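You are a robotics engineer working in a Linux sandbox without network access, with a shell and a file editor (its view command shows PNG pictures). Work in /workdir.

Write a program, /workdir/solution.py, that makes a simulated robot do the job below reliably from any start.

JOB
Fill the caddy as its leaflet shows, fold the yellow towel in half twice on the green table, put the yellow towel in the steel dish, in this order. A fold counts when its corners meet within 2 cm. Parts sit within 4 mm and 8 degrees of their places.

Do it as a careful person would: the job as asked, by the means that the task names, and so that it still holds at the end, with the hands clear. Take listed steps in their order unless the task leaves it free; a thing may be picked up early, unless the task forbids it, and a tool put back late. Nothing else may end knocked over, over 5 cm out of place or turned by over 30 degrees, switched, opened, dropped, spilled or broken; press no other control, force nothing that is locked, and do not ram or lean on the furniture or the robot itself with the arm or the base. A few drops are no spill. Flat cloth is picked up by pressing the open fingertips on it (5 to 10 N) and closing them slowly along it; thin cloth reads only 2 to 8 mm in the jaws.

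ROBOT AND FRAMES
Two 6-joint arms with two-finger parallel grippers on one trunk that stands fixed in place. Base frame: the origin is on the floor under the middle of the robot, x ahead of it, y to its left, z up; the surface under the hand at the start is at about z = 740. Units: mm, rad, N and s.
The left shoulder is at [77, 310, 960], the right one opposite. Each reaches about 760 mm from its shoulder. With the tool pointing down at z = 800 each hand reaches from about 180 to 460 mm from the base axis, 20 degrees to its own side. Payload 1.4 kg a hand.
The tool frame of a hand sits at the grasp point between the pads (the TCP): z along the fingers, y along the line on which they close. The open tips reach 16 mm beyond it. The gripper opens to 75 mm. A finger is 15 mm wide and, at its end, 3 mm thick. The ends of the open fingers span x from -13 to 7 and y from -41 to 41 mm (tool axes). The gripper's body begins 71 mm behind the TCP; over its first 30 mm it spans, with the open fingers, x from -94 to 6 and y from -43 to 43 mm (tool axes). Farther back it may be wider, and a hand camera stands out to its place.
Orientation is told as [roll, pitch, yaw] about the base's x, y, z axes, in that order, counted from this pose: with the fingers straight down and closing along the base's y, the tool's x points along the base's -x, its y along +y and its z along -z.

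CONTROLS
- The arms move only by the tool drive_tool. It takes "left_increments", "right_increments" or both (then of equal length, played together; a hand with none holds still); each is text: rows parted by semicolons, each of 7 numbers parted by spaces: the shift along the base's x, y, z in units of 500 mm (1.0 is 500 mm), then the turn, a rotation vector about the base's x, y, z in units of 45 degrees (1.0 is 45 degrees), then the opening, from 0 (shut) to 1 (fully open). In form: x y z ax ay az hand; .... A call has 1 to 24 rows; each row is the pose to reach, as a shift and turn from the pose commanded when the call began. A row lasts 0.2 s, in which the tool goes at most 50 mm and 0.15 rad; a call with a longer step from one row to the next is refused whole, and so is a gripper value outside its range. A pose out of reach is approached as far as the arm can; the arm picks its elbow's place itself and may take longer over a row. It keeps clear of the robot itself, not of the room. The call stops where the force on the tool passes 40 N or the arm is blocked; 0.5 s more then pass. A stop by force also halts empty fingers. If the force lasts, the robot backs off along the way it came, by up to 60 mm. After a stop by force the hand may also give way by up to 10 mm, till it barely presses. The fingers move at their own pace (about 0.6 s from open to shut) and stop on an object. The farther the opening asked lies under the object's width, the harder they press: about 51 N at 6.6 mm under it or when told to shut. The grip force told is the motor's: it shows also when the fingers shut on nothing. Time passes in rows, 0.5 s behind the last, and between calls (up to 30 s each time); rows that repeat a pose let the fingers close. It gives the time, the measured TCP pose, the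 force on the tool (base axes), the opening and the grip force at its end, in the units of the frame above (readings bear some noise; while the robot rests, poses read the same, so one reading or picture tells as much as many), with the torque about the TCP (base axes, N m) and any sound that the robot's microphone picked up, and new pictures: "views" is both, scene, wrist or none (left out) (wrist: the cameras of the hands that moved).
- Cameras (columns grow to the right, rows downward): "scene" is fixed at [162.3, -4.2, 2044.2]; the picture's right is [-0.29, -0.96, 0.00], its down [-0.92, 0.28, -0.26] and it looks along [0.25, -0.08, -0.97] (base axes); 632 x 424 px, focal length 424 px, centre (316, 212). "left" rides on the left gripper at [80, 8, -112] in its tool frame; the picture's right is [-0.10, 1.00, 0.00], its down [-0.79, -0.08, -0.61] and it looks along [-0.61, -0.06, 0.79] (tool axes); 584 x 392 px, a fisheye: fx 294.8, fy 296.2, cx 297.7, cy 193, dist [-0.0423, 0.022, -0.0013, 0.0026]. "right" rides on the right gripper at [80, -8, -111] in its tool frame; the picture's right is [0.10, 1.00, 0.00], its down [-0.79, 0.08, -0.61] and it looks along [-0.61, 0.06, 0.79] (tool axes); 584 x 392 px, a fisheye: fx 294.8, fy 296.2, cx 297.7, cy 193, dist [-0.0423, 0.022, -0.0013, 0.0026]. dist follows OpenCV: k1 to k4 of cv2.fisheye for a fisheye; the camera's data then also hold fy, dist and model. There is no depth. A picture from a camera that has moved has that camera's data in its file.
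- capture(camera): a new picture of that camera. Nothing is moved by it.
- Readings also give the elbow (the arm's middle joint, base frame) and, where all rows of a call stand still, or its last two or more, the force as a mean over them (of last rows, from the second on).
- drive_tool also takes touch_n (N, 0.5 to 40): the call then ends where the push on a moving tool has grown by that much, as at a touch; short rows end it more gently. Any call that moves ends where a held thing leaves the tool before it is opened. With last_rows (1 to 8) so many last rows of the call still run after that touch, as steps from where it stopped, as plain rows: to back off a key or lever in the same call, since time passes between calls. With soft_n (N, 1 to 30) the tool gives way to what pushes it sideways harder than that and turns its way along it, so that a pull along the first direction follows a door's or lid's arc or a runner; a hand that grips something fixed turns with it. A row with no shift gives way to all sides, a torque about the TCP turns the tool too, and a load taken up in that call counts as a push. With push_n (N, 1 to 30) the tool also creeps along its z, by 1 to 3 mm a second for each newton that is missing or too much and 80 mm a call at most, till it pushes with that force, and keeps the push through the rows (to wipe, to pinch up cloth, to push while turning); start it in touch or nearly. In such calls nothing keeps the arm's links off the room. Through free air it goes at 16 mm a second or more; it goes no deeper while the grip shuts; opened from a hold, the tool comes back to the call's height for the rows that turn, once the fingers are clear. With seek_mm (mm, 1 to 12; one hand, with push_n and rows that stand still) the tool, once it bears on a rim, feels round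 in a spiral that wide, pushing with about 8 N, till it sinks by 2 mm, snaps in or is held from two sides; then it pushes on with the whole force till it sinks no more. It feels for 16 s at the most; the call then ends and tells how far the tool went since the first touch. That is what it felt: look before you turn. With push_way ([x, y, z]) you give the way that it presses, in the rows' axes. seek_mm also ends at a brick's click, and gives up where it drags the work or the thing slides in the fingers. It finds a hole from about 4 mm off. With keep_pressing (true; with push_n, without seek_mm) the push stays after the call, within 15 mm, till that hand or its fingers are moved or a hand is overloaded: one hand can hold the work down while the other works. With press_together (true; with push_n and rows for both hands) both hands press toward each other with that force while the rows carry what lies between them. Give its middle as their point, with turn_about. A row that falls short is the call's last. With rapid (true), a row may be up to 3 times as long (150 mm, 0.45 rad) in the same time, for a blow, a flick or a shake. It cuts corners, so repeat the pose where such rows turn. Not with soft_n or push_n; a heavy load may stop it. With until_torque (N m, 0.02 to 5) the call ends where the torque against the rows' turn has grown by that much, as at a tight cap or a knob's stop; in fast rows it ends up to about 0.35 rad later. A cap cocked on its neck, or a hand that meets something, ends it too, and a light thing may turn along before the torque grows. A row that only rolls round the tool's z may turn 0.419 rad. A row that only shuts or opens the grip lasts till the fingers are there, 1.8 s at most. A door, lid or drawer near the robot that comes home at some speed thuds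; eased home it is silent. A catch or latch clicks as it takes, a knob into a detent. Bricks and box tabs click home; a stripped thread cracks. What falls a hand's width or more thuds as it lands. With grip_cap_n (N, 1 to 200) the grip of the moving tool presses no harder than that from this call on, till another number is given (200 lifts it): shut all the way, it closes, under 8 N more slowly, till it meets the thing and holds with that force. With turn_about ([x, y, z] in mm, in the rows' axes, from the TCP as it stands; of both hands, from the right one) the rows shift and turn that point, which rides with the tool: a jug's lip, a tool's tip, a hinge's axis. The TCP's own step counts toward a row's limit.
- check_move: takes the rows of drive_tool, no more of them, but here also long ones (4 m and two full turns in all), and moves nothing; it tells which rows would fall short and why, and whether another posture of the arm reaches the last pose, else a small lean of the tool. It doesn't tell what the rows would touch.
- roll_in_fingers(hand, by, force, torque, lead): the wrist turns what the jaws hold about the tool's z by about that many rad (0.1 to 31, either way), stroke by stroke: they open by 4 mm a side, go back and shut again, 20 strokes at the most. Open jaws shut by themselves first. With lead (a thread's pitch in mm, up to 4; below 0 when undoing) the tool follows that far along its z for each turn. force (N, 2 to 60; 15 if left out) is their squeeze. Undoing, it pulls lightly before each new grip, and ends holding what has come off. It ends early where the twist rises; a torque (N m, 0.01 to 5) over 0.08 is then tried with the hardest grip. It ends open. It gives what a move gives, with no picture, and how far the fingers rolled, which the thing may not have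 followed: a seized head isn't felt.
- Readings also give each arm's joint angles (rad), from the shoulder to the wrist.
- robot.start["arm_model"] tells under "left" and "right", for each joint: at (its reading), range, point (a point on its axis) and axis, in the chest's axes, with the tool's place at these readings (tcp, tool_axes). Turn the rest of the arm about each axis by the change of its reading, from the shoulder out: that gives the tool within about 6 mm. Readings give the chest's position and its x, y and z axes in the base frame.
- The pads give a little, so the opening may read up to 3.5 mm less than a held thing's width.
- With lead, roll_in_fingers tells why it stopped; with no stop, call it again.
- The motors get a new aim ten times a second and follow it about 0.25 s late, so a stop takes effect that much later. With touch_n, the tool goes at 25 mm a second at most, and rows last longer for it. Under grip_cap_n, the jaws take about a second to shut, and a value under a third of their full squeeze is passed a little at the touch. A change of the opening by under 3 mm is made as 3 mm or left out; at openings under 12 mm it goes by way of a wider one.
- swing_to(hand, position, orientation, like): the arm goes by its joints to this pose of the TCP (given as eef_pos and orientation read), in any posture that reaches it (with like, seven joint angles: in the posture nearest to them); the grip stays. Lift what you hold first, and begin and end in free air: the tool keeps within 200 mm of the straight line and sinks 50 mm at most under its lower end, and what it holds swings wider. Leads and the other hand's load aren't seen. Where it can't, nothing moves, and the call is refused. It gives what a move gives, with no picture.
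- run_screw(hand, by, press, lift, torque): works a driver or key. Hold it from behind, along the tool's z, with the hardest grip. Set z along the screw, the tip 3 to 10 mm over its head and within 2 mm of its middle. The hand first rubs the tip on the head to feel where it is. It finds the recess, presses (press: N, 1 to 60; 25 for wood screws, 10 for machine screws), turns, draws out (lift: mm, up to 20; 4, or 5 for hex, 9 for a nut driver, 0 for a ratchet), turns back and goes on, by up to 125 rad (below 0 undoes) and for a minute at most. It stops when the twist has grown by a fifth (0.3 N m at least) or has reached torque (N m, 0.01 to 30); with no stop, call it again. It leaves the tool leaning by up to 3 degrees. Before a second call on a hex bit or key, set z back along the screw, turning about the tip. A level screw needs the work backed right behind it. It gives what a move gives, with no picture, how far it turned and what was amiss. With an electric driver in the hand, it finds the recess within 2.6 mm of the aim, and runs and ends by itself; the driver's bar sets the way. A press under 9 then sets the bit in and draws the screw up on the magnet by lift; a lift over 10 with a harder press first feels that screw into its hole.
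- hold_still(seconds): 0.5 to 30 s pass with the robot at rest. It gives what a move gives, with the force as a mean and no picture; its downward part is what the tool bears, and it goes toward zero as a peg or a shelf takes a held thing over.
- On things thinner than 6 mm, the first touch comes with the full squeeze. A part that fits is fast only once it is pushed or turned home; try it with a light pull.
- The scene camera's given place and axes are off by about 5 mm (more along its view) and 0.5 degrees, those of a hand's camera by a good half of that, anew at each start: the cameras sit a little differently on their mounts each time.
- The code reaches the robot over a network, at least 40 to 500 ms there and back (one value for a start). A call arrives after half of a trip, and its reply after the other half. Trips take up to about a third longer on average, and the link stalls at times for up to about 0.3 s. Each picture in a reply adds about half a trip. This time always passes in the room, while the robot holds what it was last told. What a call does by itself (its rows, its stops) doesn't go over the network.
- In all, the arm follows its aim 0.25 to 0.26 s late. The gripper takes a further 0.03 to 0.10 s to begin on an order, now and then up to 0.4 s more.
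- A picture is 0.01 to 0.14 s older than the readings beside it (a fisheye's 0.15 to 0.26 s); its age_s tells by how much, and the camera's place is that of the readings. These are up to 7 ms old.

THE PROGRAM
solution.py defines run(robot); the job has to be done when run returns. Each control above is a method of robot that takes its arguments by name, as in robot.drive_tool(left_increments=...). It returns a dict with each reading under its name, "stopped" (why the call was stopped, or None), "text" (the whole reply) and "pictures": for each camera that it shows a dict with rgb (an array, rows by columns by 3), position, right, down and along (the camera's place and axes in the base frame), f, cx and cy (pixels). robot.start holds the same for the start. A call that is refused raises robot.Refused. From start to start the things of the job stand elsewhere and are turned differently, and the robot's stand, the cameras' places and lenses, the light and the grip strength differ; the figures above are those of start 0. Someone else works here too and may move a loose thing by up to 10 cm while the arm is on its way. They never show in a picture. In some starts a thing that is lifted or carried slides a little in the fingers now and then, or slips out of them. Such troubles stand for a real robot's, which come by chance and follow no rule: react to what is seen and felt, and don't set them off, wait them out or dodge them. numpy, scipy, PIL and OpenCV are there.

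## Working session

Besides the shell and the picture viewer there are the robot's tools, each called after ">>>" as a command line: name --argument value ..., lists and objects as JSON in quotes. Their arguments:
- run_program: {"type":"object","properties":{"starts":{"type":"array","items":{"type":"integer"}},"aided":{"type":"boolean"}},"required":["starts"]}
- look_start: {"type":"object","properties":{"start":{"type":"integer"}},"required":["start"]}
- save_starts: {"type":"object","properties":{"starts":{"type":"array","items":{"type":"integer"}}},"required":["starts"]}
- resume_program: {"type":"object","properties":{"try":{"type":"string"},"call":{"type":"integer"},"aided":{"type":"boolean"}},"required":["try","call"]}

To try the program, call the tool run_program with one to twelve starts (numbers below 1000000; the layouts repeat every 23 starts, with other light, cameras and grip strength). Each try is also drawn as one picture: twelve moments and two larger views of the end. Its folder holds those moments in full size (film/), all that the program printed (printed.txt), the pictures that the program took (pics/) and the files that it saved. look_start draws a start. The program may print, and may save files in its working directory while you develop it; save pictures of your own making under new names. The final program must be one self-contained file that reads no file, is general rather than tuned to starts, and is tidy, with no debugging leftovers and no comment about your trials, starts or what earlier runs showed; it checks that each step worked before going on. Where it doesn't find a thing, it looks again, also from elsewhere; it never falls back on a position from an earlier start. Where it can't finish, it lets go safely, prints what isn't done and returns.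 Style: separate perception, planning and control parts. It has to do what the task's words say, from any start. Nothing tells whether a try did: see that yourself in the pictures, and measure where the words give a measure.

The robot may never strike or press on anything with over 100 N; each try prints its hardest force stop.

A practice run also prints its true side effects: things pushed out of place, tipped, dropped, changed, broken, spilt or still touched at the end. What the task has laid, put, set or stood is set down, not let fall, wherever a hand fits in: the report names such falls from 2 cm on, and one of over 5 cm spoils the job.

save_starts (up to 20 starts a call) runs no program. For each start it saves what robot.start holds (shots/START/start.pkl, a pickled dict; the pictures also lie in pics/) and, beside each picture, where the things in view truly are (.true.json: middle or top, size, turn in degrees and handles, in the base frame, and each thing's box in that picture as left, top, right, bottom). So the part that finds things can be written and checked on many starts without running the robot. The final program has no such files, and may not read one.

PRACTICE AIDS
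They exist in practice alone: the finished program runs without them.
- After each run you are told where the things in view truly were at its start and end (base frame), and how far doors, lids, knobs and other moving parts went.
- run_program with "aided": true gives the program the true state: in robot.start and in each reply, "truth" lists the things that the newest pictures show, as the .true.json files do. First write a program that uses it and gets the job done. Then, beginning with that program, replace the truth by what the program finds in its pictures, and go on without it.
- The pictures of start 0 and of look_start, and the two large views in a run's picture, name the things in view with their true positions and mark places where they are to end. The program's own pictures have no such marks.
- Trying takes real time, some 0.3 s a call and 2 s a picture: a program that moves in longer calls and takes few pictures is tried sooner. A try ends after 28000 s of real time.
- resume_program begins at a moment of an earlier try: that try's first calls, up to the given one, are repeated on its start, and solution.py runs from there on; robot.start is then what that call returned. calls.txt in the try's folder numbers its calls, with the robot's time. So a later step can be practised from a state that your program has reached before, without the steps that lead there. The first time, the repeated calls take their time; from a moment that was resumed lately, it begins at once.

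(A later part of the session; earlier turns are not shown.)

```bash
cd /workdir; cat src/e_cloth.py
```

```text
from e_transfer import *  # build: drop

# ======================================================================================
# Planning: pinching, dragging and folding cloth
# ======================================================================================
# The length of cloth that stands in the shut fingers, and falls outward when they open.
STUB = 23.0
SIGHT_DISTANCE = 90.0
OUTWARD = {"left": 1.0, "right": -1.0}
INWARD_HEM = {"left": "ahead", "right": "behind"}
# Dragged by a corner, the bulk of the cloth follows this far behind, with the short hem at this angle to it.
TRAIL, TRAIL_ANGLE = 200.0, 0.6


def tilt_of(pose):
    """The angle between the pose's z axis and the vertical."""
    return math.acos(min(1.0, abs(pose.R[2, 2])))


def polyline(points, spacing):
    """Points along the straight lines through these, at most `spacing` apart, without the first one."""
    return np.vstack([np.linspace(start, end, 2 + int(np.linalg.norm(end - start) / spacing))[1:]
                      for start, end in zip(points[:-1], points[1:])])


def trail(path, bulk):
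    """Where the bulk of the cloth is while a corner goes along the path."""
    places = []
    for point in path:
        bulk = point + (bulk - point) * min(1.0, TRAIL / (np.linalg.norm(bulk - point) + 1e-6))
        places.append(bulk)
    return np.array(places)


def first_found(choices):
    return next((choice for choice in choices if choice is not None), None)


class Grasp:
    """A way to pinch so many layers: the fingers' opening and push, and how far the outer tip stands beyond the edge.

    If it does, it stands on the table and turns the edge up; else both tips gather a ridge.
    """

    def __init__(self, layers, opening, out, force, inset=None):
        self.layers, self.opening, self.out, self.force = layers, opening, out, force
        inner = LAYER * layers * 0.55
        self.height, self.cant = (inner / 2, math.asin(inner / opening)) if out > 0.0 else (1.0 + LAYER * (layers - 1), 0.0)
        self.inset = inset or 8.0 + 8.0 * layers
        self.least = 2.6 * layers - 1.4


# By layers, in the order in which they are tried.
BY_EDGE = {1: [Grasp(1, 48.0, 10.0, 8.0), Grasp(1, 52.0, 12.0, 10.0)],
           2: [Grasp(2, 52.0, 10.0, 11.0), Grasp(2, 58.0, 12.0, 13.0), Grasp(2, 64.0, 10.0, 15.0)],
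           4: [Grasp(4, 70.0, 9.0, 14.0), Grasp(4, 75.0, 9.0, 17.0)]}
FROM_TOP = [Grasp(1, 40.0, -8.0, 6.0), Grasp(1, 48.0, -8.0, 7.0), Grasp(1, 56.0, -8.0, 8.0)]


class Pinch:
    """Two fingertips that close across a corner's hem "ahead" or "behind", by the first of these grasps.

    The hand looks along that hem (sense 1) or back (sense -1), turned by `toe` and with its tips tilted by `tilt`.
    """

    def __init__(self, side, corner, hem, grasps, sense=1.0, tilt=0.0, toe=0.0):
        self.side, self.corner, self.hem, self.grasps, self.grasp = side, corner, hem, grasps, grasps[0]
        self.sense, self.tilt, self.toe, self.opening = sense, tilt, toe, grasps[0].opening
        along, beside = (corner.ahead, corner.behind) if hem == "ahead" else (corner.behind, corner.ahead)
        inward, depth = unit(beside - (beside @ along) * along), self.opening - self.grasp.out
        self.yaw, self.across = bearing(sense * along) + toe, rot_z(toe) @ inward
        self.cant = self.grasp.cant * np.sign(np.cross(heading(self.yaw), inward)[2])
        slant = np.clip((beside @ along) / max(beside @ inward, 0.1), 0.0, 0.5)
        self.inset = self.grasp.inset + depth * slant + self.opening / 2 * abs(math.sin(toe))
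        self.point = at_height(corner.point + self.inset * along + (depth - self.opening / 2) * inward,
                               TABLE_Z + self.grasp.height + LAYER * corner.under)

    def anew(self, corner, grasps):
        return Pinch(self.side, corner, self.hem, grasps, self.sense, self.tilt, self.toe)


class Fold:
    """A fold of so many layers, `span` wide and `length` long, made by laying down one side from both hands.

    The hands face each other along that side, tilted and toed out to make room and to spare their wrists.
    The side is set down `short` of the lower corners. `place` (x, y, yaw) is the handiest line for them.
    """

    def __init__(self, layers, span, length, short, tilts, toes, place):
        self.layers, self.span, self.length, self.short, self.place = layers, span, length, short, place
        self.tilts = dict(zip(SIDES, tilts))
        self.toes = {side: OUTWARD[side] * toe for side, toe in zip(SIDES, toes)}
        # The held side's way as (ahead of the line, height): hanging free, laying the lower half, coming back.
        self.hang = (-0.08 * length, length + 15.0)
        self.drape = ((15.0, length - 20.0), (0.29 * length, 0.71 * length), (0.63 * length, 0.35 * length))
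        self.back = ((0.46 * length, 0.31 * length), (0.17 * length + 50.0, 0.2 * length + 15.0))

    def pinch(self, side, corner):
        grasps = BY_EDGE[self.layers] + FROM_TOP[:2] * (self.layers == 1)
        return Pinch(side, corner, INWARD_HEM[side], grasps, 1.0, self.tilts[side], self.toes[side])


FIRST_FOLD = Fold(1, TOWEL_WIDTH, TOWEL_LENGTH, 0.0, (0.15, 0.3), (0.0, 0.3), (380.0, -160.0, 0.58))
SECOND_FOLD = Fold(2, TOWEL_LENGTH / 2 + 3.0, TOWEL_WIDTH, 7.0, (0.45, 0.55), (0.35, 0.0), (325.0, -40.0, -0.35))


class Drag:
    """A corner's way over the table, as the poses of the hand that has pinched it.

    With `partner`, the hand keeps its hold, and the hem's other corner is expected there.
    """

    def __init__(self, pinch, way, cost=0.0, partner=None):
        self.pinch, self.way, self.cost, self.partner = pinch, way, cost, partner
        self.point = pinch.point


class Haul:
    """The heap's way over the table, as the first and last pose of the hand that has its middle."""

    def __init__(self, side, first, last):
        self.side, self.first, self.last, self.point = side, first, last, first.p


class ClothPlanner:
    """Chooses where the towel is spread and folded, and the hands' poses on it."""

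    def __init__(self, space):
        self.space, self.scene = space, space.scene

    def caddy_berth(self):
        """The least y of the caddy's middle that leaves room for the towel."""
        return min(270.0, self.scene.calibration.table.p[1] + TABLE_HALF[1] - CADDY_HALF[0] - 30.0)

    def front(self):
        """The place before the robot, between the caddy and the dish, at which the towel is spread."""
        calibration, dish = self.scene.calibration, self.scene.things["dish"].pose
        dish_edge = dish.p[1] + np.abs(dish.R[1, :2]) @ DISH_HALF[:2]
        y = max(min(-50.0, calibration.caddy.p[1] - CADDY_HALF[0] - 200.0), dish_edge + 220.0)
        return np.array([max(350.0, calibration.table.p[0] - TABLE_HALF[0] + 110.0), y, CLOTH_Z])

    def room(self, points, *but):
        """The distance of each point on the table from its edges and from the things on it."""
        gaps = [thing.distance(points + 5.0 * UP) for name, thing in self.scene.things.items()
                if name not in ("towel", *but) and name not in self.scene.seated]
        return np.min([*gaps, self.scene.calibration.inside_table(points)], axis=0)

    def hand_at(self, side, point, yaw, tilt=0.0, rise=0.0, lean=False, most=0.85, cant=0.0):
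        """The hand with its fingertips at the point, tilted as much more as it takes to reach there and `rise` higher.

        Without `lean` it tilts about the line on which the fingers close, so that both tips stay level.
        None if `most` is not enough.
        """
        azimuth = self.space.kinematics[side].azimuth(point)
        for more in np.arange(0.0, most + 0.01, 0.05):
            axes = (rot(-more * heading(azimuth + math.pi / 2)) @ hand_axes(yaw, tilt) if lean
                    else hand_axes(yaw, tilt + more * np.sign(math.cos(yaw - azimuth)), cant))
            pose = tip_pose(point, axes)
            if self.space.reaches(side, pose, 0.12) and self.space.reaches(side, pose.shifted(rise * UP), 0.08):
                return pose
        return None

    def free(self, side, pose, opening, *ignore):
        return pose is not None and self.space.clearance(side, pose, opening, ignore=("towel", "arm", *ignore)) > 6.0

    def pinch_hand(self, pinch):
        """The hand's pose for the pinch, or None."""
        pose = self.hand_at(pinch.side, pinch.point, pinch.yaw, pinch.tilt, 45.0, most=0.7 - pinch.tilt, cant=pinch.cant)
        return pose if self.free(pinch.side, pose, pinch.opening) else None

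    def apart(self, hands, opening):
        return self.space.gap(*(self.space.balls(side, pose, opening) for side, pose in hands.items())) > 18.0

    # ---- Spreading ----

    def drag_way(self, pinch, path, turns, down):
        """The hand's poses that take the pinched corner along the path, turned by these angles, and maybe down; or None."""
        way, grasp = [], pinch.point + 10.0 * pinch.across - pinch.corner.point
        heights = np.where(self.scene.things["dish"].distance(path + 5.0 * UP) < 70.0, 60.0, 38.0)
        for point, turn, height in zip(path, turns, heights):
            last = down and len(way) == len(path) - 1
            point = at_height(point + rot_z(turn) @ grasp, CLOTH_Z + (0.0 if last else height))
            level = self.hand_at(pinch.side, point, pinch.yaw + turn, rise=45.0, most=0.7) if last else None
            way.append(level or self.hand_at(pinch.side, point, pinch.yaw + turn, rise=45.0, lean=True, most=0.7))
            if not self.free(pinch.side, way[-1], pinch.opening):
                return None
        return way

    def drag_by(self, pinch, path, inwards, down=True):
        """The drag by this pinch along the path, with the cloth about toward `inwards` from the corner; or None."""
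        turns = np.unwrap([0.0] + [bearing(inward) - bearing(pinch.corner.inward) for inward in inwards])[1:]
        shares = np.arange(1, len(path) + 1) / len(path)
        first = self.pinch_hand(pinch)
        for slack in (0.0, 0.3, -0.3, 0.6, -0.6, 0.9, -0.9) if first is not None else ():
            way = self.drag_way(pinch, path, turns * np.minimum(3.0 * shares, 1.0) + slack * shares, down)
            if way is not None:
                return Drag(pinch, way, abs(slack) + 2.0 * tilt_of(first) + tilt_of(way[-1]) + 3.0 * abs(way[-1].R[2, 1]))
        return None

    def drag(self, sides, corner, hem, path, inwards):
        """The best drag of the corner along the path, or None. A pinch across `hem` leaves the cloth flatter."""
        grasps = BY_EDGE[1][:1] * (corner.flaw < FLAT_FLAW) + FROM_TOP
        drags = [self.drag_by(Pinch(side, corner, across, grasps, sense), path, inwards)
                 for side, across, sense in itertools.product(sides, ("ahead", "behind"), (1.0, -1.0))]
        return min(filter(None, drags), key=lambda drag: drag.cost + 0.7 * (drag.pinch.hem != hem), default=None)

    def stretch(self, towel, corner, turns):
        """The best drag that draws the corner out of the heap, so that its short hem straightens; or None.

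        The pull is turned by one of these angles from the way straight out, away from the side on which that hem lies.
        """
        hem, sign = ("ahead", -1.0) if towel.straight_run(corner, -1.0) > TOWEL_WIDTH + 20.0 else ("behind", 1.0)
        away = unit(corner.point - towel.middle)
        anchor = corner.point - 160.0 * (rot_z(0.7 * sign) @ away)
        choices = []
        for turn, length in itertools.product(turns, (150.0, 175.0, 200.0, 220.0, 240.0)):
            end = corner.point + length * (rot_z(sign * turn) @ away)
            span, back = np.linalg.norm(end - anchor), unit(anchor - end)
            room = self.room(np.linspace(end, end + min(span, TOWEL_WIDTH) * back, 12)).min()
            reach = min(np.linalg.norm((end - kinematics.base)[:2]) for kinematics in self.space.kinematics.values())
            merit = min(span, 365.0) + 1.5 * min(room, 45.0) - 25.0 * abs(turn - 1.25) - 0.4 * max(reach - 580.0, 0.0)
            if room > 5.0 and reach < 670.0 and span > 325.0:
                choices.append((merit - 0.02 * length, end, rot_z(-sign * math.pi / 4) @ back))
        for side, (_, end, inward) in itertools.product(SIDES[::-1], sorted(choices, key=lambda choice: -choice[0])[:10]):
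            path = polyline([corner.point, end], 60.0)
            drag = self.drag([side], corner, hem, path, [inward] * len(path))
            if drag is not None:
                return drag
        return None

    def haul(self, towel):
        """The haul that brings the heap before the robot; or None."""
        goal = self.front() + (20.0, -20.0, 0.0)
        for side in SIDES[::-1] if np.linalg.norm(goal - towel.middle) > 40.0 else ():
            yaw = self.space.kinematics[side].azimuth(towel.middle)
            first = self.hand_at(side, towel.middle + 4.0 * UP, yaw, rise=70.0)
            last = first and self.hand_at(side, goal + 4.0 * UP, yaw, tilt_of(first), 70.0)
            if self.free(side, first, FULL_OPENING) and self.free(side, last, FULL_OPENING):
                return Haul(side, first, last)
        return None

    def align(self, towel, hem):
        """The drag that should leave the hem before the robot, slanting so that its trailing corner can be tugged; or None."""
        front, gaps, choices = self.front(), Heap(towel).gaps, []
        vias = Grid((280.0, front[1] - 360.0), (640.0, front[1] + 280.0), 70.0).points(CLOTH_Z).reshape(-1, 3)
        for end, ahead, out, via in itertools.product(hem.flat, (60.0, 120.0), (130.0, 190.0), [None, *vias[self.room(vias) > 50.0]]):
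            corner, goal = getattr(hem, end), front + (ahead, OUTWARD[end] * out, 0.0)
            path = polyline([corner.point, goal] if via is None else [corner.point, via, goal], 50.0)
            bulk = trail(path, towel.middle)
            spans = np.linalg.norm(bulk - path, axis=1)
            back = rot_z(-OUTWARD[end] * TRAIL_ANGLE) @ unit(bulk[-1] - goal)
            askew, partner = wrap(bearing(OUTWARD[end] * back) + 1.35 + 0.55 * OUTWARD[end]), goal + TOWEL_WIDTH * back
            cost = 100.0 * abs(askew) + 1.5 * max(150.0 - spans.min(), 0.0) + TRAIL - spans[-1] + 1.5 * len(path)
            cost += max(120.0 - self.room(bulk[1:]).min(initial=120.0), 0.0) + 0.7 * max(front[0] - partner[0], 0.0)
            cost += 0.2 * max(path[:, 0].max() - 520.0, 0.0) + 3.0 * max(40.0 - self.room(path).min(), 0.0)
            cost += 0.15 * np.sum(np.maximum(30.0 - towel.grid.lookup(gaps, path[1:4], 30.0), 0.0))
            if np.linalg.norm(bulk[-1] - towel.middle) > 25.0 and spans.min() > 70.0:
                choices.append((cost, corner, INWARD_HEM[end], path, bulk - path))
        return first_found(self.drag(SIDES, *choice[1:]) for choice in sorted(choices, key=lambda choice: choice[0])[:15])

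    def tugs(self, towel, hem, side):
        """Pulls on the hem's corner at this side, as (cost, path, the bulk's path, the other corner thereafter).

        A corner that trails over the table comes to lie flat, so a bunched one has to be drawn along some way.
        """
        corner, mate, sign = getattr(hem, side), getattr(hem, other(side)), OUTWARD[side]
        out, flat = unit(corner.point - mate.point), other(side) in hem.flat and mate.flaw < 1.0
        beside = sign * wrap(bearing(towel.middle - corner.point) - bearing(-out))
        pulls = list(itertools.product(np.arange(0.0, 1.66, 0.15), np.arange(80.0, 381.0, 30.0)))
        for turn, length in [(0.0, max(TOWEL_WIDTH - hem.span, 5.0))] * flat + pulls:
            path = polyline([corner.point, corner.point + length * (rot_z(-sign * turn) @ out)], 50.0)
            bulk = trail(path, towel.middle)
            angle = beside + (TRAIL_ANGLE - beside) * min(length / 250.0, 1.0)
            back = -out if length < 70.0 else rot_z(-sign * angle) @ unit(bulk[-1] - path[-1])
            point = path[-1] + (TOWEL_WIDTH - 12.0) * back
            travel, askew = np.linalg.norm(point - mate.point), wrap(bearing(sign * back) + 1.25)
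            cost = 0.1 * length + 40.0 * abs(askew) + 40.0 * corner.flaw
            cost += 0.0 if flat else max(160.0 - travel, 0.0) + 50.0 * abs(turn - 0.85)
            cost += 0.5 * max(90.0 - self.room(bulk).min(), 0.0) + 0.3 * max(40.0 - self.room(path).min(), 0.0)
            cost += max(90.0 - self.room(point[None])[0], 0.0) + max(300.0 - point[0], 0.0)
            cost += 0.4 * max(np.linalg.norm((point - self.space.kinematics[other(side)].base)[:2]) - 480.0, 0.0)
            if abs(askew) < 0.8 and self.room(path, "dish").min() > 30.0 and (flat or travel > 90.0 and turn > 0.5):
                square = [-back, rot_z(sign * math.pi / 2) @ back][::int(-sign)]
                yield cost, path, bulk - path, Corner(point, *square, 0.0)

    def tug(self, towel, hem):
        """The drag by which one hand, holding on, brings the hem's other corner flat to the other hand; or None."""
        sides = [side for side in hem.flat if self.pinch_hand(FIRST_FOLD.pinch(side, getattr(hem, side)))]
        choices = sorted(((*tug, side) for side in sides for tug in self.tugs(towel, hem, side)), key=lambda tug: tug[0])
        for cost, path, inwards, partner, side in choices[:25]:
            second = self.pinch_hand(FIRST_FOLD.pinch(other(side), partner)) if cost < 200.0 else None
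            drag = second and self.drag_by(FIRST_FOLD.pinch(side, getattr(hem, side)), path, inwards, False)
            if drag and self.apart({side: drag.way[-1], other(side): second}, 48.0):
                return Drag(drag.pinch, drag.way, cost, partner.point)
        return None

    def spreading_moves(self, towel, left_at):
        """Moves that bring a short hem nearer to being held at both ends, the most promising first; or None for each."""
        hems, tips = towel.hems(left_at), towel.tips()
        for plan, hem in itertools.product((self.tug, self.align), hems):
            yield plan(towel, hem)
        for corner in tips[:1]:
            yield self.stretch(towel, corner, np.arange(0.95, 1.6, 0.1))
        yield self.haul(towel)
        for corner in tips[:4]:
            yield self.stretch(towel, corner, np.arange(-0.25, 2.1, 0.15))

    # ---- Folding ----

    def hem_hands(self, pinches, line, span, ahead, height, lean=True):
        """The hands that hold a side of this span stretched, `ahead` of a line on the table and `height` above it; or None."""
        hands = {}
        for side, pinch in pinches.items():
            point = line.to_world((ahead, OUTWARD[side] * (span / 2 - pinch.inset - 1.5), height))
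            yaw = bearing(-OUTWARD[side] * line.R[:, 1]) + pinch.toe
            hands[side] = self.hand_at(side, point, yaw, pinch.tilt, 0.0 if lean else 45.0, lean, 1.1)
            if not self.free(side, hands[side], 0.0 if lean else pinch.opening):
                return None
        return hands if self.apart(hands, 10.0) else None

    def side_pinches(self, folded):
        """The pinches with which both hands take the once folded towel by its left side; or None."""
        pinches = {side: SECOND_FOLD.pinch(side, folded.corner(OUTWARD[side], 1)) for side in SIDES}
        hands = {side: self.pinch_hand(pinch) for side, pinch in pinches.items()}
        return pinches if None not in hands.values() and self.apart(hands, pinches["left"].opening) else None

    def site(self, fold):
        """The line on the table at which the fold's corners are to meet, with its x axis toward the crease; or None."""
        size = np.array([fold.length / 2 + 3.0, fold.span])
        steps = itertools.product((0.0, 20.0, -20.0, 40.0), np.arange(-120.0, 121.0, 20.0), (0.0, 0.08, -0.08, 0.16, -0.16))
        choices = []
        for step in steps:
            x, y, yaw = np.add(fold.place, step)
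            line = Pose((x, y, CLOTH_Z), rot_z(yaw))
            folded = Rectangle(line.shifted(size[0] / 2 * line.R[:, 0]), size)
            room = self.room(polyline([corner.point for corner in folded.corners() * 2][:5], 40.0)).min()
            if room > 30.0:
                choices.append((np.linalg.norm(np.multiply(step, (1.0, 1.0, 250.0))) - 2.0 * min(room, 60.0), line, folded))
        for _, line, folded in sorted(choices, key=lambda choice: choice[0])[:60]:
            pinches = {side: fold.pinch(side, folded.corner(-1, OUTWARD[side])) for side in SIDES}
            stops = [(ahead, 2.0, False) for ahead in (10.0, 55.0)] + [fold.hang, *fold.drape, *fold.back]
            if all(self.hem_hands(pinches, line, fold.span, *stop) for stop in stops) and (
                    self.side_pinches(folded) if fold is FIRST_FOLD else self.hem_side_pinch(folded)):
                return line
        return None

    # ---- Stowing ----

    def hem_side_pinch(self, folded):
        """The right hand's pinch on the twice folded towel, in the middle of the side that has the hems; or None."""
        corner = folded.corner(-1, -1)
        pinch = Pinch("right", corner.placed(Pose((folded.size[0] / 2 - 40.0) * corner.ahead, np.eye(3))), "ahead", BY_EDGE[4])
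        return pinch if self.pinch_hand(pinch) else None

    def into_dish(self, length, depth):
        """The right hand's poses that set the hanging towel's end on the dish's floor and lay it down from there; or None."""
        dish, hang = self.scene.things["dish"].pose, length - depth
        floor = Pose(at_height(dish.p, DISH_FLOOR), rot_z(wrap(2 * bearing(dish.R[:, 0])) / 2))
        stations = [(0.0, hang + 65.0), (0.0, hang + 10.0)]
        stations += [(-hang * ahead, 3.0 * LAYER + hang * height) for ahead, height in ((0.3, 0.8), (0.65, 0.5), (0.97, 0.15), (1.04, 0.0))]
        for shift, tilt in itertools.product((12.0, 24.0), np.arange(0.0, 0.61, 0.05)):
            way = [tip_pose(floor.to_world((length / 2 + shift + x, 0.0, z)), hand_axes(bearing(-floor.R[:, 1]), tilt))
                   for x, z in stations]
            way[:-2] = [self.hand_at("right", pose.to_world(TIP_REACH * UP), bearing(-floor.R[:, 1]), tilt, lean=True) for pose in way[:-2]]
            if all(self.free("right", pose, 60.0, "dish") and self.space.reaches("right", pose, 0.1) for pose in way):
                return way
        return None
```

```bash
cd /workdir; cat src/d_towel.py; cat src/x1.py src/x2.py src/x3.py src/dev.py
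```

```text
from c_things import *  # build: drop

# ======================================================================================
# Perception: the towel
# ======================================================================================
CLOTH_Z = TABLE_Z + 3.0
TOWEL_WIDTH, TOWEL_LENGTH = 278.0, 385.0
LAYER = 6.0
FLAT_FLAW = 1.4


def fit_line(points):
    """A point on the best straight line through the points, its direction and their scatter about it."""
    middle = points.mean(axis=0)
    values, vectors = np.linalg.eigh((points - middle).T @ (points - middle) / len(points))
    direction = vectors[:, -1] * (np.sign(vectors[:, -1] @ (points[-1] - points[0])) or 1.0)
    return middle, direction, math.sqrt(max(values[-2], 0.0))


def crossing(first, second):
    """Where two level lines (point, direction) meet."""
    (p, u), (q, v) = first[:2], second[:2]
    return p + u * np.cross(q - p, v)[2] / (np.cross(u, v)[2] + 1e-9)


class Corner:
    """A corner of the outline; `ahead` leaves it anticlockwise along the outline and `behind` clockwise.

    With `under`, it is the corner of the uppermost layer, which lies on so many others.
    """

    def __init__(self, point, ahead, behind, flaw=0.0, index=0, under=0):
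        self.point, self.ahead, self.behind, self.flaw, self.index, self.under = point, ahead, behind, flaw, index, under
        self.inward = unit(ahead + behind)

    def placed(self, pose):
        return Corner(pose.to_world(self.point), pose.R @ self.ahead, pose.R @ self.behind, self.flaw, self.index, self.under)

    def uppermost(self, view, under):
        """The corner of the uppermost layer here, as the view shows it."""
        frame = Pose(self.point, rot_z(bearing(self.inward) - math.pi / 4))
        ends = layer_ends(view, frame, self.point[2] + LAYER * under, True)
        return Corner(self.point if ends is None else frame.to_world(ends), *frame.R.T[:2], under=under)


class Hem:
    """A short side of the towel that lies free between two corners, named as seen from outside the cloth.

    `flat` names the ends that lie flat; at the other one, if there is one, the cloth is bunched.
    """

    def __init__(self, left, right, flat=()):
        self.left, self.right, self.flat = left, right, list(flat)
        self.span, self.along = np.linalg.norm(right.point - left.point), unit(right.point - left.point)
        self.flaw = left.flaw + right.flaw + max(TOWEL_WIDTH - 10.0 - self.span, 0.0) / 25.0


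class TowelMap:
    """The towel's outline on the table, put together from views."""

    STEP = 2.0

    def __init__(self, middle, half=450.0, cell=2.0, z=CLOTH_Z):
        self.grid, self.z = Grid(np.asarray(middle)[:2] - half, np.asarray(middle)[:2] + half, cell), z
        self.points = self.grid.points(z)
        self.rgb = np.full(self.points.shape, np.nan, np.float32)
        self.quality = np.zeros(self.grid.shape)
        self.bare = np.zeros(self.grid.shape, bool)
        self.mask = self.bare.copy()
        self.outline = np.zeros((0, 3))
        self.eyes = []

    def add(self, view, hidden=None):
        rgb = view.colours(self.points)
        sight = view.camera.pose.p - self.points
        length = np.linalg.norm(sight, axis=-1)
        quality = np.where(np.isfinite(rgb[..., 0]), (sight[..., 2] / length) ** 3 * 300.0 / (length + 300.0), 0.0)
        if hidden is not None:
            quality[hidden(view.camera.pose.p, self.points)] = 0.0
        better = quality > self.quality
        self.rgb[better], self.quality[better] = rgb[better], quality[better]
        self.bare |= ndimage.binary_erosion(is_table(rgb) & (quality > 0.1))
        self.eyes.append(view.camera.pose.p)
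        self._trace()

    def _trace(self):
        mask = ndimage.binary_closing(is_towel(self.rgb) & ~self.bare, iterations=2)
        labels, count = ndimage.label(ndimage.binary_opening(mask))
        sizes = np.bincount(labels.ravel())[1:] * self.grid.cell ** 2
        if count == 0 or sizes.max() < 1500.0:
            self.mask, self.outline = np.zeros_like(mask), np.zeros((0, 3))
            return
        self.mask = ndimage.binary_fill_holes(ndimage.binary_dilation(labels == sizes.argmax() + 1) & mask)
        fine = cv2.resize(cv2.GaussianBlur(self.mask.astype(np.float32), (0, 0), 0.7), None, fx=2, fy=2)
        contours = cv2.findContours((fine > 0.42).astype(np.uint8), cv2.RETR_EXTERNAL, cv2.CHAIN_APPROX_NONE)[0]
        points = self.grid.place(max(contours, key=len)[:, 0, ::-1] / 2.0 - 0.25, self.z)
        points = ndimage.gaussian_filter1d(points, 1.0, axis=0, mode="wrap")
        points = points[::-1] if np.cross(points, np.roll(points, -1, axis=0))[:, 2].sum() < 0 else points
        run = np.concatenate([[0.0], np.cumsum(np.linalg.norm(np.diff(points, axis=0), axis=1))])
        self.outline = np.stack([np.interp(np.arange(0.0, run[-1], self.STEP), run, axis) for axis in points.T], 1)

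    @property
    def area(self):
        return self.mask.sum() * self.grid.cell ** 2

    @property
    def middle(self):
        return self.points[self.mask].mean(axis=0)

    def doubtful(self, least=0.2):
        """Points of the outline next to which the table has not been seen well."""
        near = ndimage.minimum_filter(self.quality, 7)
        return self.outline[self.grid.lookup(near, self.outline) < least]

    def stretch(self, index, first, last):
        """The outline from `first` to `last` mm onward from the point with this index."""
        steps = np.arange(round(first / self.STEP), round(last / self.STEP), 1 if last > first else -1)
        return self.outline[(index + steps) % len(self.outline)]

    def corners(self):
        """The outline's convex corners, those most like a flat, free corner of the cloth first."""
        if len(self.outline) < 60:
            return []
        ahead, behind = (np.roll(self.outline, k, axis=0) - self.outline for k in (-10, 10))
        angles = np.arctan2(np.cross(ahead, behind)[:, 2], np.sum(ahead * behind, axis=1)) % (2 * math.pi)
        peaks = (angles == ndimage.minimum_filter1d(angles, 17, mode="wrap")) & (angles < 2.5)
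        shade = np.nan_to_num(self.rgb[..., 0])
        seen = ndimage.minimum_filter(self.quality, 5) > 0.05
        corners = []
        for index in np.flatnonzero(peaks):
            lines = [fit_line(self.stretch(index, sign * 6.0, sign * 46.0)) for sign in (1.0, -1.0)]
            point, angle = crossing(*lines), math.acos(np.clip(lines[0][1] @ lines[1][1], -1.0, 1.0))
            blunt = np.linalg.norm(self.stretch(index, -10.0, 10.0) - point, axis=1).min()
            point = point if blunt < 8.0 else self.outline[index]
            patch = point + np.array([a * lines[0][1] + b * lines[1][1]
                                      for a in range(7, 46, 4) for b in range(7, 46, 4) if a + b < 62])
            tones = self.grid.lookup(shade, patch)
            flaw = ((angle - math.pi / 2) / 0.3) ** 2 + (max(blunt - 2.0, 0.0) / 3.0) ** 2
            flaw += (lines[0][2] ** 2 + lines[1][2] ** 2) / 1.2 ** 2 + (tones.std() / (tones.mean() + 1) / 0.1) ** 2
            if self.grid.lookup(seen, self.stretch(index, -20.0, 20.0)).min() > 0.5:
                corners.append(Corner(point, lines[0][1], lines[1][1], math.sqrt(flaw), index))
        return sorted(corners, key=lambda corner: corner.flaw)

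    def tips(self):
        """The corners by how likely they are the cloth's own: in a heap, those stand out farthest."""
        return sorted(self.corners(), key=lambda corner: corner.flaw - min(np.linalg.norm(corner.point - self.middle), 165.0) / 10.0)

    def corner_near(self, point, reach=30.0):
        near = [corner for corner in self.corners() if np.linalg.norm((corner.point - point)[:2]) < reach]
        return near[0] if near else None

    def hem_end(self, held, hem):
        """The corner whose hem, "ahead" or "behind", runs straight to a hand that holds its other end; or None."""
        for corner in self.corners():
            toward = at_height(held - corner.point, 0.0)
            if corner.flaw < 3.5 and 185.0 < np.linalg.norm(toward) < TOWEL_WIDTH + 8.0 and getattr(corner, hem) @ unit(toward) > 0.85:
                return corner
        return None

    def straight_run(self, corner, sign):
        """How far the outline runs on from the corner, ahead (1) or behind (-1), without a bend."""
        points = self.stretch(corner.index, 0.0, sign * 420.0)
        chords = line_of_sight(points[0], points[10:])[0]
        turned = np.sum(chords[:-12] * line_of_sight(points[10:-12], points[22:])[0], axis=1) < 0.87
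        return self.STEP * (14 + np.argmax([*turned, True]))

    def hems(self, left_at=None):
        """The stretches of the outline that are short sides of the towel, the flattest first.

        `left_at` tells where a corner has just been left, which may be too bunched to show as one.
        """
        hems, shade = [], np.nan_to_num(self.rgb[..., 0])
        for left, right in itertools.permutations([corner for corner in self.corners() if corner.flaw < 5.0], 2):
            hem, run = Hem(left, right), self.STEP * ((right.index - left.index) % len(self.outline))
            if not -55.0 < hem.span - TOWEL_WIDTH < 12.0 or run > 1.1 * hem.span:
                continue
            edge, inward = self.stretch(left.index, 16.0, run - 16.0), np.cross(UP, hem.along)
            border = self.grid.lookup(shade, edge[:, None] + np.outer((8.0, 14.0, 20.0, 26.0), inward))
            for end, strip, along in (("left", border[:-35], left.ahead), ("right", border[35:], -right.behind)):
                if getattr(hem, end).flaw < FLAT_FLAW and along @ hem.along > 0.92 and strip.std() < 0.08 * strip.mean():
                    hem.flat.append(end)
            if hem.flat and np.abs((edge - left.point) @ inward).max() < 20.0:
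                hems.append(hem)
        for end, along in (("left", "ahead"), ("right", "behind")) if left_at is not None and not hems else ():
            corner = self.hem_end(left_at, along)
            if corner is not None and corner.flaw < FLAT_FLAW:
                bunch = Corner(corner.point + (TOWEL_WIDTH - 20.0) * unit(left_at - corner.point), UP, UP, 4.0)
                hems.append(Hem(corner, bunch, [end]) if end == "left" else Hem(bunch, corner, [end]))
        return sorted(hems, key=lambda hem: (-len(hem.flat), hem.flaw))

    def rectangle(self, yaw=0.0):
        """The rectangle that fits the outline's sides, with its x axis near this yaw."""
        turn = math.radians(cv2.minAreaRect(self.outline[:, :2].astype(np.float32))[2])
        frame = Pose(self.middle, rot_z(yaw + wrap(4 * (turn - yaw)) / 4))
        for _ in range(2):
            local = frame.to_local(self.outline)[:, :2]
            scaled = (local - (local.max(axis=0) + local.min(axis=0)) / 2) / np.ptp(local, axis=0)
            sides = [(sign * scaled[:, axis] > 0.25) & (np.abs(scaled[:, 1 - axis]) < 0.4)
                     for axis in (0, 1) for sign in (-1, 1)]
            slopes = [np.polyfit(local[side, 1 - k // 2], local[side, k // 2], 1)[0] for k, side in enumerate(sides)]
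            low, high = np.reshape([np.median(local[side, k // 2]) for k, side in enumerate(sides)], (2, 2)).T
            frame = frame @ Pose((*(low + high) / 2, 0.0), rot_z(np.mean(slopes * np.array([-1, -1, 1, 1]))))
        return Rectangle(frame, high - low, np.abs(np.max(np.abs(frame.to_local(self.outline)[:, :2]) - (high - low) / 2, axis=1)))


class Rectangle:
    """The folded towel's frame and size, and how far its outline strays from that."""

    def __init__(self, frame, size, strays=0.0):
        self.frame, self.size, self.stray = frame, size, float(np.quantile(strays, 0.95))

    def corner_frame(self, x, y):
        """The frame at a corner (x and y are 1 or -1) whose axes run inward along the sides."""
        return self.frame @ Pose((x * self.size[0] / 2, y * self.size[1] / 2, 0.0), np.diag([-x, -y, 1.0]))

    def corner(self, x, y, under=0):
        frame = self.corner_frame(x, y)
        return Corner(frame.p, *frame.R.T[:2][::int(x * y)], under=under)

    def corners(self):
        return [self.corner(x, y) for x, y in ((-1, 1), (-1, -1), (1, -1), (1, 1))]

    def fits(self, length, width):
        return self.stray < 14.0 and all(-12.0 < excess < 24.0 for excess in self.size - (length, width))


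def layer_ends(view, corner, z, uppermost):
    """Where the uppermost layer, or else the cloth as a whole, ends at this corner frame; None if that is not seen.

    Lines are followed outward from within the cloth: a layer's edge shows as a sudden fall in brightness.
    """
    run, depths = np.arange(65.0, -30.0, -0.5), np.array([15.0, 15.0, 0.0])
    for axis, spread in ((0, 30.0), (1, 30.0), (0, 14.0), (1, 14.0)):
        lines = depths[1 - axis] + np.linspace(4.0, 4.0 + spread, 12)
        rgb = view.colours(at_height(corner.p, z) + lines[:, None, None] * corner.R[:, 1 - axis]
                           + run[:, None] * corner.R[:, axis])
        shade = ndimage.gaussian_filter(np.log(rgb[..., 0] + rgb[..., 1] + 10.0), 0.7)
        ends = (rgb[..., 0] < 1.35 * rgb[..., 2])[:, 3:-2] | uppermost & (shade[:, :-5] - shade[:, 5:] > 0.13)
        if ends.any(axis=1).mean() < 0.7:
            return None
        depths[axis] = np.median(run[ends.argmax(axis=1)][ends.any(axis=1)]) - (2.0 if uppermost else 1.0)
    return depths


class Heap(Thing):
    """The towel as something to keep clear of: a mound over its outline."""

    def __init__(self, towel):
        self.grid, self.middle = towel.grid, towel.middle
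        self.gaps = towel.grid.cell * (ndimage.distance_transform_edt(~towel.mask)
                                       - ndimage.distance_transform_edt(towel.mask))

    def distance(self, points):
        gaps, heights = self.grid.lookup(self.gaps, points, 200.0), np.asarray(points)[..., 2] - TABLE_Z
        return np.maximum(np.maximum(gaps + 8.0, heights - 55.0), 0.7 * (gaps + heights))

    def hides(self, eye, points):
        rays = line_of_sight(eye, points)[0]
        return np.any([self.distance(points - back * rays) < -3.0 for back in (10.0, 25.0, 40.0)], axis=0)
"""dev-only: aided experiment helpers (2)"""
from h_caddy import *
import dev, pickle, time, os, types
np.set_printoptions(precision=1,suppress=True,linewidth=170)
def ticket(path='/workdir/w/ticket'):
    k=0
    while True:
        try: os.close(os.open(f'{path}_{k}',os.O_CREAT|os.O_EXCL)); return k
        except FileExistsError: k+=1
def fresh(robot,run,call):
    """an Operator for a resumed try without a pickled state"""
    L=dev.load(f'/workdir/runs/{run}/log.pkl'); robot=dev.Recorder(robot); robot.n=call
    op=Operator(types.SimpleNamespace(start=L[0][3])); rig=op.rig; rig.robot=robot
    for n,name,kw,r in L[1:call+1]:
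        if name!='drive_tool': continue
        rig.take(r)
        for s in SIDES:
            if f'{s}_increments' in kw:
                row=np.array(kw[f'{s}_increments'].split(';')[-1].split(),float); a=rig.arms[s]
                a.aim=a.read if (r['stopped'] or 'out of reach' in r['text']) else a.aim.nudged(np.r_[row[:3]*500,row[3:6]*math.pi/4]); a.opening=row[6]*75
    for l in L[:call+1]:
        for t in l[3].get('truth',[]) or []: robot.truth[t['name']]=dict(t,call=l[0])
    return op
def save(op,tag,*more):
    r=op.rig.robot; op.rig.robot=None; pickle.dump((op,r.n,r.truth,*more),open(f'state_{tag}.pkl','wb')); op.rig.robot=r; note('saved',tag)
def resume(robot,path):
    op,n,truth,*more=pickle.load(open(path,'rb')); r=op.rig.robot=dev.Recorder(robot); r.truth.update({**truth,**r.truth}); r.n=n; return (op,*more)
def tow(op,tag=''):
    r=op.rig.robot; t=r.truth['yellow towel']; c=np.array(t['own_corners'])
    note(tag,'corners',c.astype(int).tolist(),'open',t['lies_open'],'top',t['top_z'],'' if t['call']==r.n else 'OLD',{k:v for k,v in t.items() if k not in('name','centre','corners','top_z','own_corners','lies_open','box','call')} or ''); return c
def reach(op,side,p,yaw=None,tilt=0.0,rise=0,lean=False):
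    az=op.space.kinematics[side].azimuth(p); yaw=az if yaw is None else yaw
    for t in np.arange(tilt,1.3,0.05):
        R=rot(-t*heading(az+math.pi/2))@hand_axes(yaw) if lean else hand_axes(yaw,t*np.sign(math.cos(yaw-az)))
        P=tip_pose(p,R)
        if op.space.reaches(side,P) and op.space.reaches(side,P.shifted((0,0,rise))): return P
def pinch(op,poses,opening=40,force=6,rows=6,lift=25,shot=()):
    rig=op.rig
    for k,P in poses.items(): op.go(k,P.shifted((0,0,45)),opening,ignore=('towel',))
    rig.follow({k:[P.shifted((0,0,8))] for k,P in poses.items()},step=25); rig.settle({k:P.shifted((0,0,8)) for k,P in poses.items()},1.0,2)
    up={k:rig.arms[k].aim for k in poses}; f0={k:rig.arms[k].force for k in poses}
    rig.nudge({k:np.array([0,0,-8,0,0,0])+rig.arms[k].give(P,-force*UP,P.to_world((0,0,16))) for k,P in poses.items()},step=10,rest=2)
    for k,P in poses.items(): note(k,'press dev',P.twist_to(rig.hand(k))[:3],'f',rig.arms[k].force-f0[k],'tilt',round(math.degrees(math.acos(min(1,-P.R[2,2])))))
    for k in shot: rig.picture(k)
    if not rig.grip({k:0 for k in poses},rows): note('cut',rig.reply['stopped'][:70]); rig.grip({k:0 for k in poses},2)
    rig.drive({k:straight(rig.arms[k].aim,up[k].shifted((0,0,lift-8)),12,.1)+[up[k].shifted((0,0,lift-8))] for k in poses})
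    for k in poses: note(k,'width',rig.arms[k].width)
    for k in shot: rig.picture(k)
    return {k:rig.arms[k].width>1.0 for k in poses}
def release(op,sides,opening=40,lift=60):
    op.rig.grip({k:opening for k in sides},3); op.rig.follow({k:[op.space.lifted(k,op.rig.hand(k),op.rig.hand(k).p[2]+lift)] for k in sides},step=25)
"""dev-only: towel experiments"""
from i_towel import *
from x1 import ticket,save,resume,tow
import dev,pickle,os,traceback
def top(op,M,tag):
    c=np.array(op.rig.robot.truth['yellow towel']['own_corners']); n=op.rig.robot.n
    im=np.nan_to_num(M.rgb).clip(0,255).astype(np.uint8)[::-1,::-1,::-1].copy(); px=lambda q:(int(M.grid.shape[1]-1-M.grid.cells(q)[1]),int(M.grid.shape[0]-1-M.grid.cells(q)[0]))
    for i,q in enumerate(c): cv2.circle(im,px(q),1,(0,0,255),-1); cv2.putText(im,str(i),(px(q)[0]+(-12,4,4,-12)[i],px(q)[1]+(12,-3,12,-3)[i]),0,.35,(0,0,255),1)
    for q in M.corners()[:5] if tag!='rect' else (): cv2.putText(im,'%.1f'%q.flaw,(px(q.point-30*q.inward)[0]-10,px(q.point-30*q.inward)[1]+4),0,.4,(255,255,255),1)
    o=px(M.middle) if M.area else (130,130); o=np.clip(o,130,M.grid.shape[0]-130); cv2.imwrite(f'top_{n:03d}_{tag}.png',im[o[1]-130:o[1]+130,o[0]-130:o[0]+130]); pickle.dump((M.grid,M.rgb,M.quality,M.bare,c),open(f'map_{n:03d}.pkl','wb'))
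def stack(c,yaw=0.):
    """corner offsets in a frame of this yaw, lowest first"""
    c=np.array(c); i=lambda v:str(np.round(v).astype(int).tolist()).replace(' ',''); R=rot_z(-yaw)
    if distance.pdist(c[:,:2]).max()<120:
        k=np.argsort(c[:,2]); c=c[k]; return 'four '+''.join(map(str,k))+i(c[0])+' '+' '.join(i(R@(q-c[0])) for q in c[1:])+' max %.0f'%distance.pdist(c[:,:2]).max()
    out=[]
    for pair in sorted(((0,1),(2,3)),key=lambda p:-(R@c[p[0]])[1]):
        a,b=sorted(c[list(pair)],key=lambda q:q[2]); out.append(i(a)+i(R@(b-a)))
    return 'pairs '+' '.join(out)
class Dev(TowelWork):
    yaw=0.
    def corners(s): return s.rig.robot.truth['yellow towel']['own_corners']
    def st(s): return stack(s.corners(),s.yaw)
    def log(s,tag,shoot=True):
        if shoot:
            for k in SIDES: s.rig.picture(k)
        t=s.rig.robot.truth['yellow towel']
        note(tag,s.st(),'' if t['call']==s.rig.robot.n else 'OLD','tips',*[s.rig.hand(k).to_world(19*UP).round() for k in s.holds])
    def log_map(s,M,tag,*more):
        top(s.operator,M,tag); note(tag,s.st() if tag=='rect' else np.array(s.corners()).astype(int)[:,:2].tolist(),*more)
    def lift(s,fold,site): s.yaw=bearing(site.R[:,0]); super().lift(fold,site)
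    def watch(s,p):
        P=s.planner.hand_at('left',at_height(p,900),-math.pi/2+.3,lean=True)
        try: s.operator.go('left',Pose(P.p,hand_axes(-math.pi/2+.3,.75)),75.)
        except Exception as e: note('nowatch',e)
def first(T,rounds=8):
    op=T.operator
    for k in range(rounds):
        try:
            M=T.map_towel(T.scene.things['towel'].middle); T.log_map(M,'hems',[(h.left.point[:2],h.right.point[:2],round(h.flaw,1),h.flat) for h in M.hems(T.left_at)])
            line=T.spread(M) and T.fold(FIRST_FOLD)
            if line:
                F=T.measure(line.to_world((96,0,0)),T.yaw); print('f1',op.rig.robot.n,T.st()); save(op,'f1',F); return F
        except Trouble as e: print('TROUBLE',e,op.rig.robot.n); note('TROUBLE',e); T.let_go()
    raise Trouble('no fold')
def refold(T,F):
    T.take_top(F); line=T.fold(FIRST_FOLD); F=T.measure(line.to_world((96,0,0)),T.yaw); print('f1',T.rig.robot.n,T.st()); save(T.operator,'f1r',F); return F
def second(T,F):
    T.yaw=bearing(F.frame.R[:,0]); SECOND_FOLD.span=F.size[0]; T.take_side(F); T.log('both'); line=T.fold(SECOND_FOLD)
    F=T.measure(line.to_world((70,0,0)),T.yaw); print('f2',T.rig.robot.n,T.st()); save(T.operator,'f2',F); return F
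def third(T,F,*how):
    T.yaw=bearing(F.frame.R[:,0]); T.stow(F,*how); T.yaw=-math.pi/2; F=T.measure(T.scene.things['dish'].pose.p,T.yaw,750.); print('dish',how,T.st())
def guard(T,f):
    try: f()
    except Trouble as e: print('TROUBLE',e,T.rig.robot.n,T.st()); note('TROUBLE',e)
def main(robot,*how):
    robot=dev.Recorder(robot); op=Operator(robot); op.survey(); work=CaddyWork(op); note('lost',op.scene.lost,'V',how)
    ok=work.fill(); print('filled',ok,robot.n)
    if not ok: return
    T=Dev(op); y=T.planner.caddy_berth()
    if y>op.calibration.caddy.p[1]: print('slid',work.slide_to(y))
    save(op,'caddy'); guard(T,lambda:third(T,second(T,first(T)),*how))
from x2 import *
def setup(robot):
    op,F,_=resume(robot,'/workdir/runs/022_start54/state_f1b.pkl'); T=Dev(op); op.park('left')
    c=F.corner(-1,-1,1); T.take_corner(FIRST_FOLD.pinch('right',c).anew(c,[Grasp(1,38.,-8.,3.),*FROM_TOP]),50.)
    c=F.corner(-1,1,1); T.take_corner(FIRST_FOLD.pinch('left',c).anew(c,[Grasp(1,36.,-10.,1.),Grasp(1,36.,-10.,2.),*FROM_TOP]),50.)
    site=T.planner.site(FIRST_FOLD); T.lift(FIRST_FOLD,site); T.hang(FIRST_FOLD,site,False); T.lay_out(site); T.scene.things['towel'].middle=site.to_world((170,0,0))
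    return T,site
"""Development-only helpers (recording)."""
import pickle, cv2, numpy as np, time
class Recorder:
    def __init__(self, robot):
        self._r = robot; self.Refused = robot.Refused; self.start = robot.start; self.n = 0
        self.f = open('log.pkl', 'wb'); self._save('start', {}, robot.start); self.last = robot.start; self.truth = {}
        self._truth(robot.start); REC[0] = self
    def _truth(self, r):
        t = r.get('truth')
        if t:
            for th in (t['things'] if isinstance(t, dict) else t):
                self.truth[th['name']] = dict(th, call=self.n)
    def _save(self, name, kw, r):
        r = dict(r); r['pictures'] = {c: dict(p, rgb=cv2.imencode('.png', p['rgb'])[1]) for c, p in r.get('pictures', {}).items()}
        pickle.dump((self.n, name, kw, r), self.f); self.f.flush()
    def __getattr__(self, name):
        fn = getattr(self._r, name)
        def call(**kw):
            self.n += 1
            r = fn(**kw); self._save(name, kw, r); self._truth(r); self.last = r
            return r
        return call
def load(path, decode=True):
    out = []
    with open(path, 'rb') as f:
        while True:
            try: n, name, kw, r = pickle.load(f)
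            except (EOFError, pickle.UnpicklingError): break
            if decode:
                for p in r['pictures'].values(): p['rgb'] = cv2.imdecode(p['rgb'], 1)
            out.append((n, name, kw, r))
    return out
REC=[None]
def note(*a):
    np.set_printoptions(precision=1,suppress=True,linewidth=170)
    with open('dbg.txt','a') as f: print(REC[0].n if REC[0] else '',*[round(float(x),2) if isinstance(x,(float,np.floating)) else x for x in a],file=f)
```

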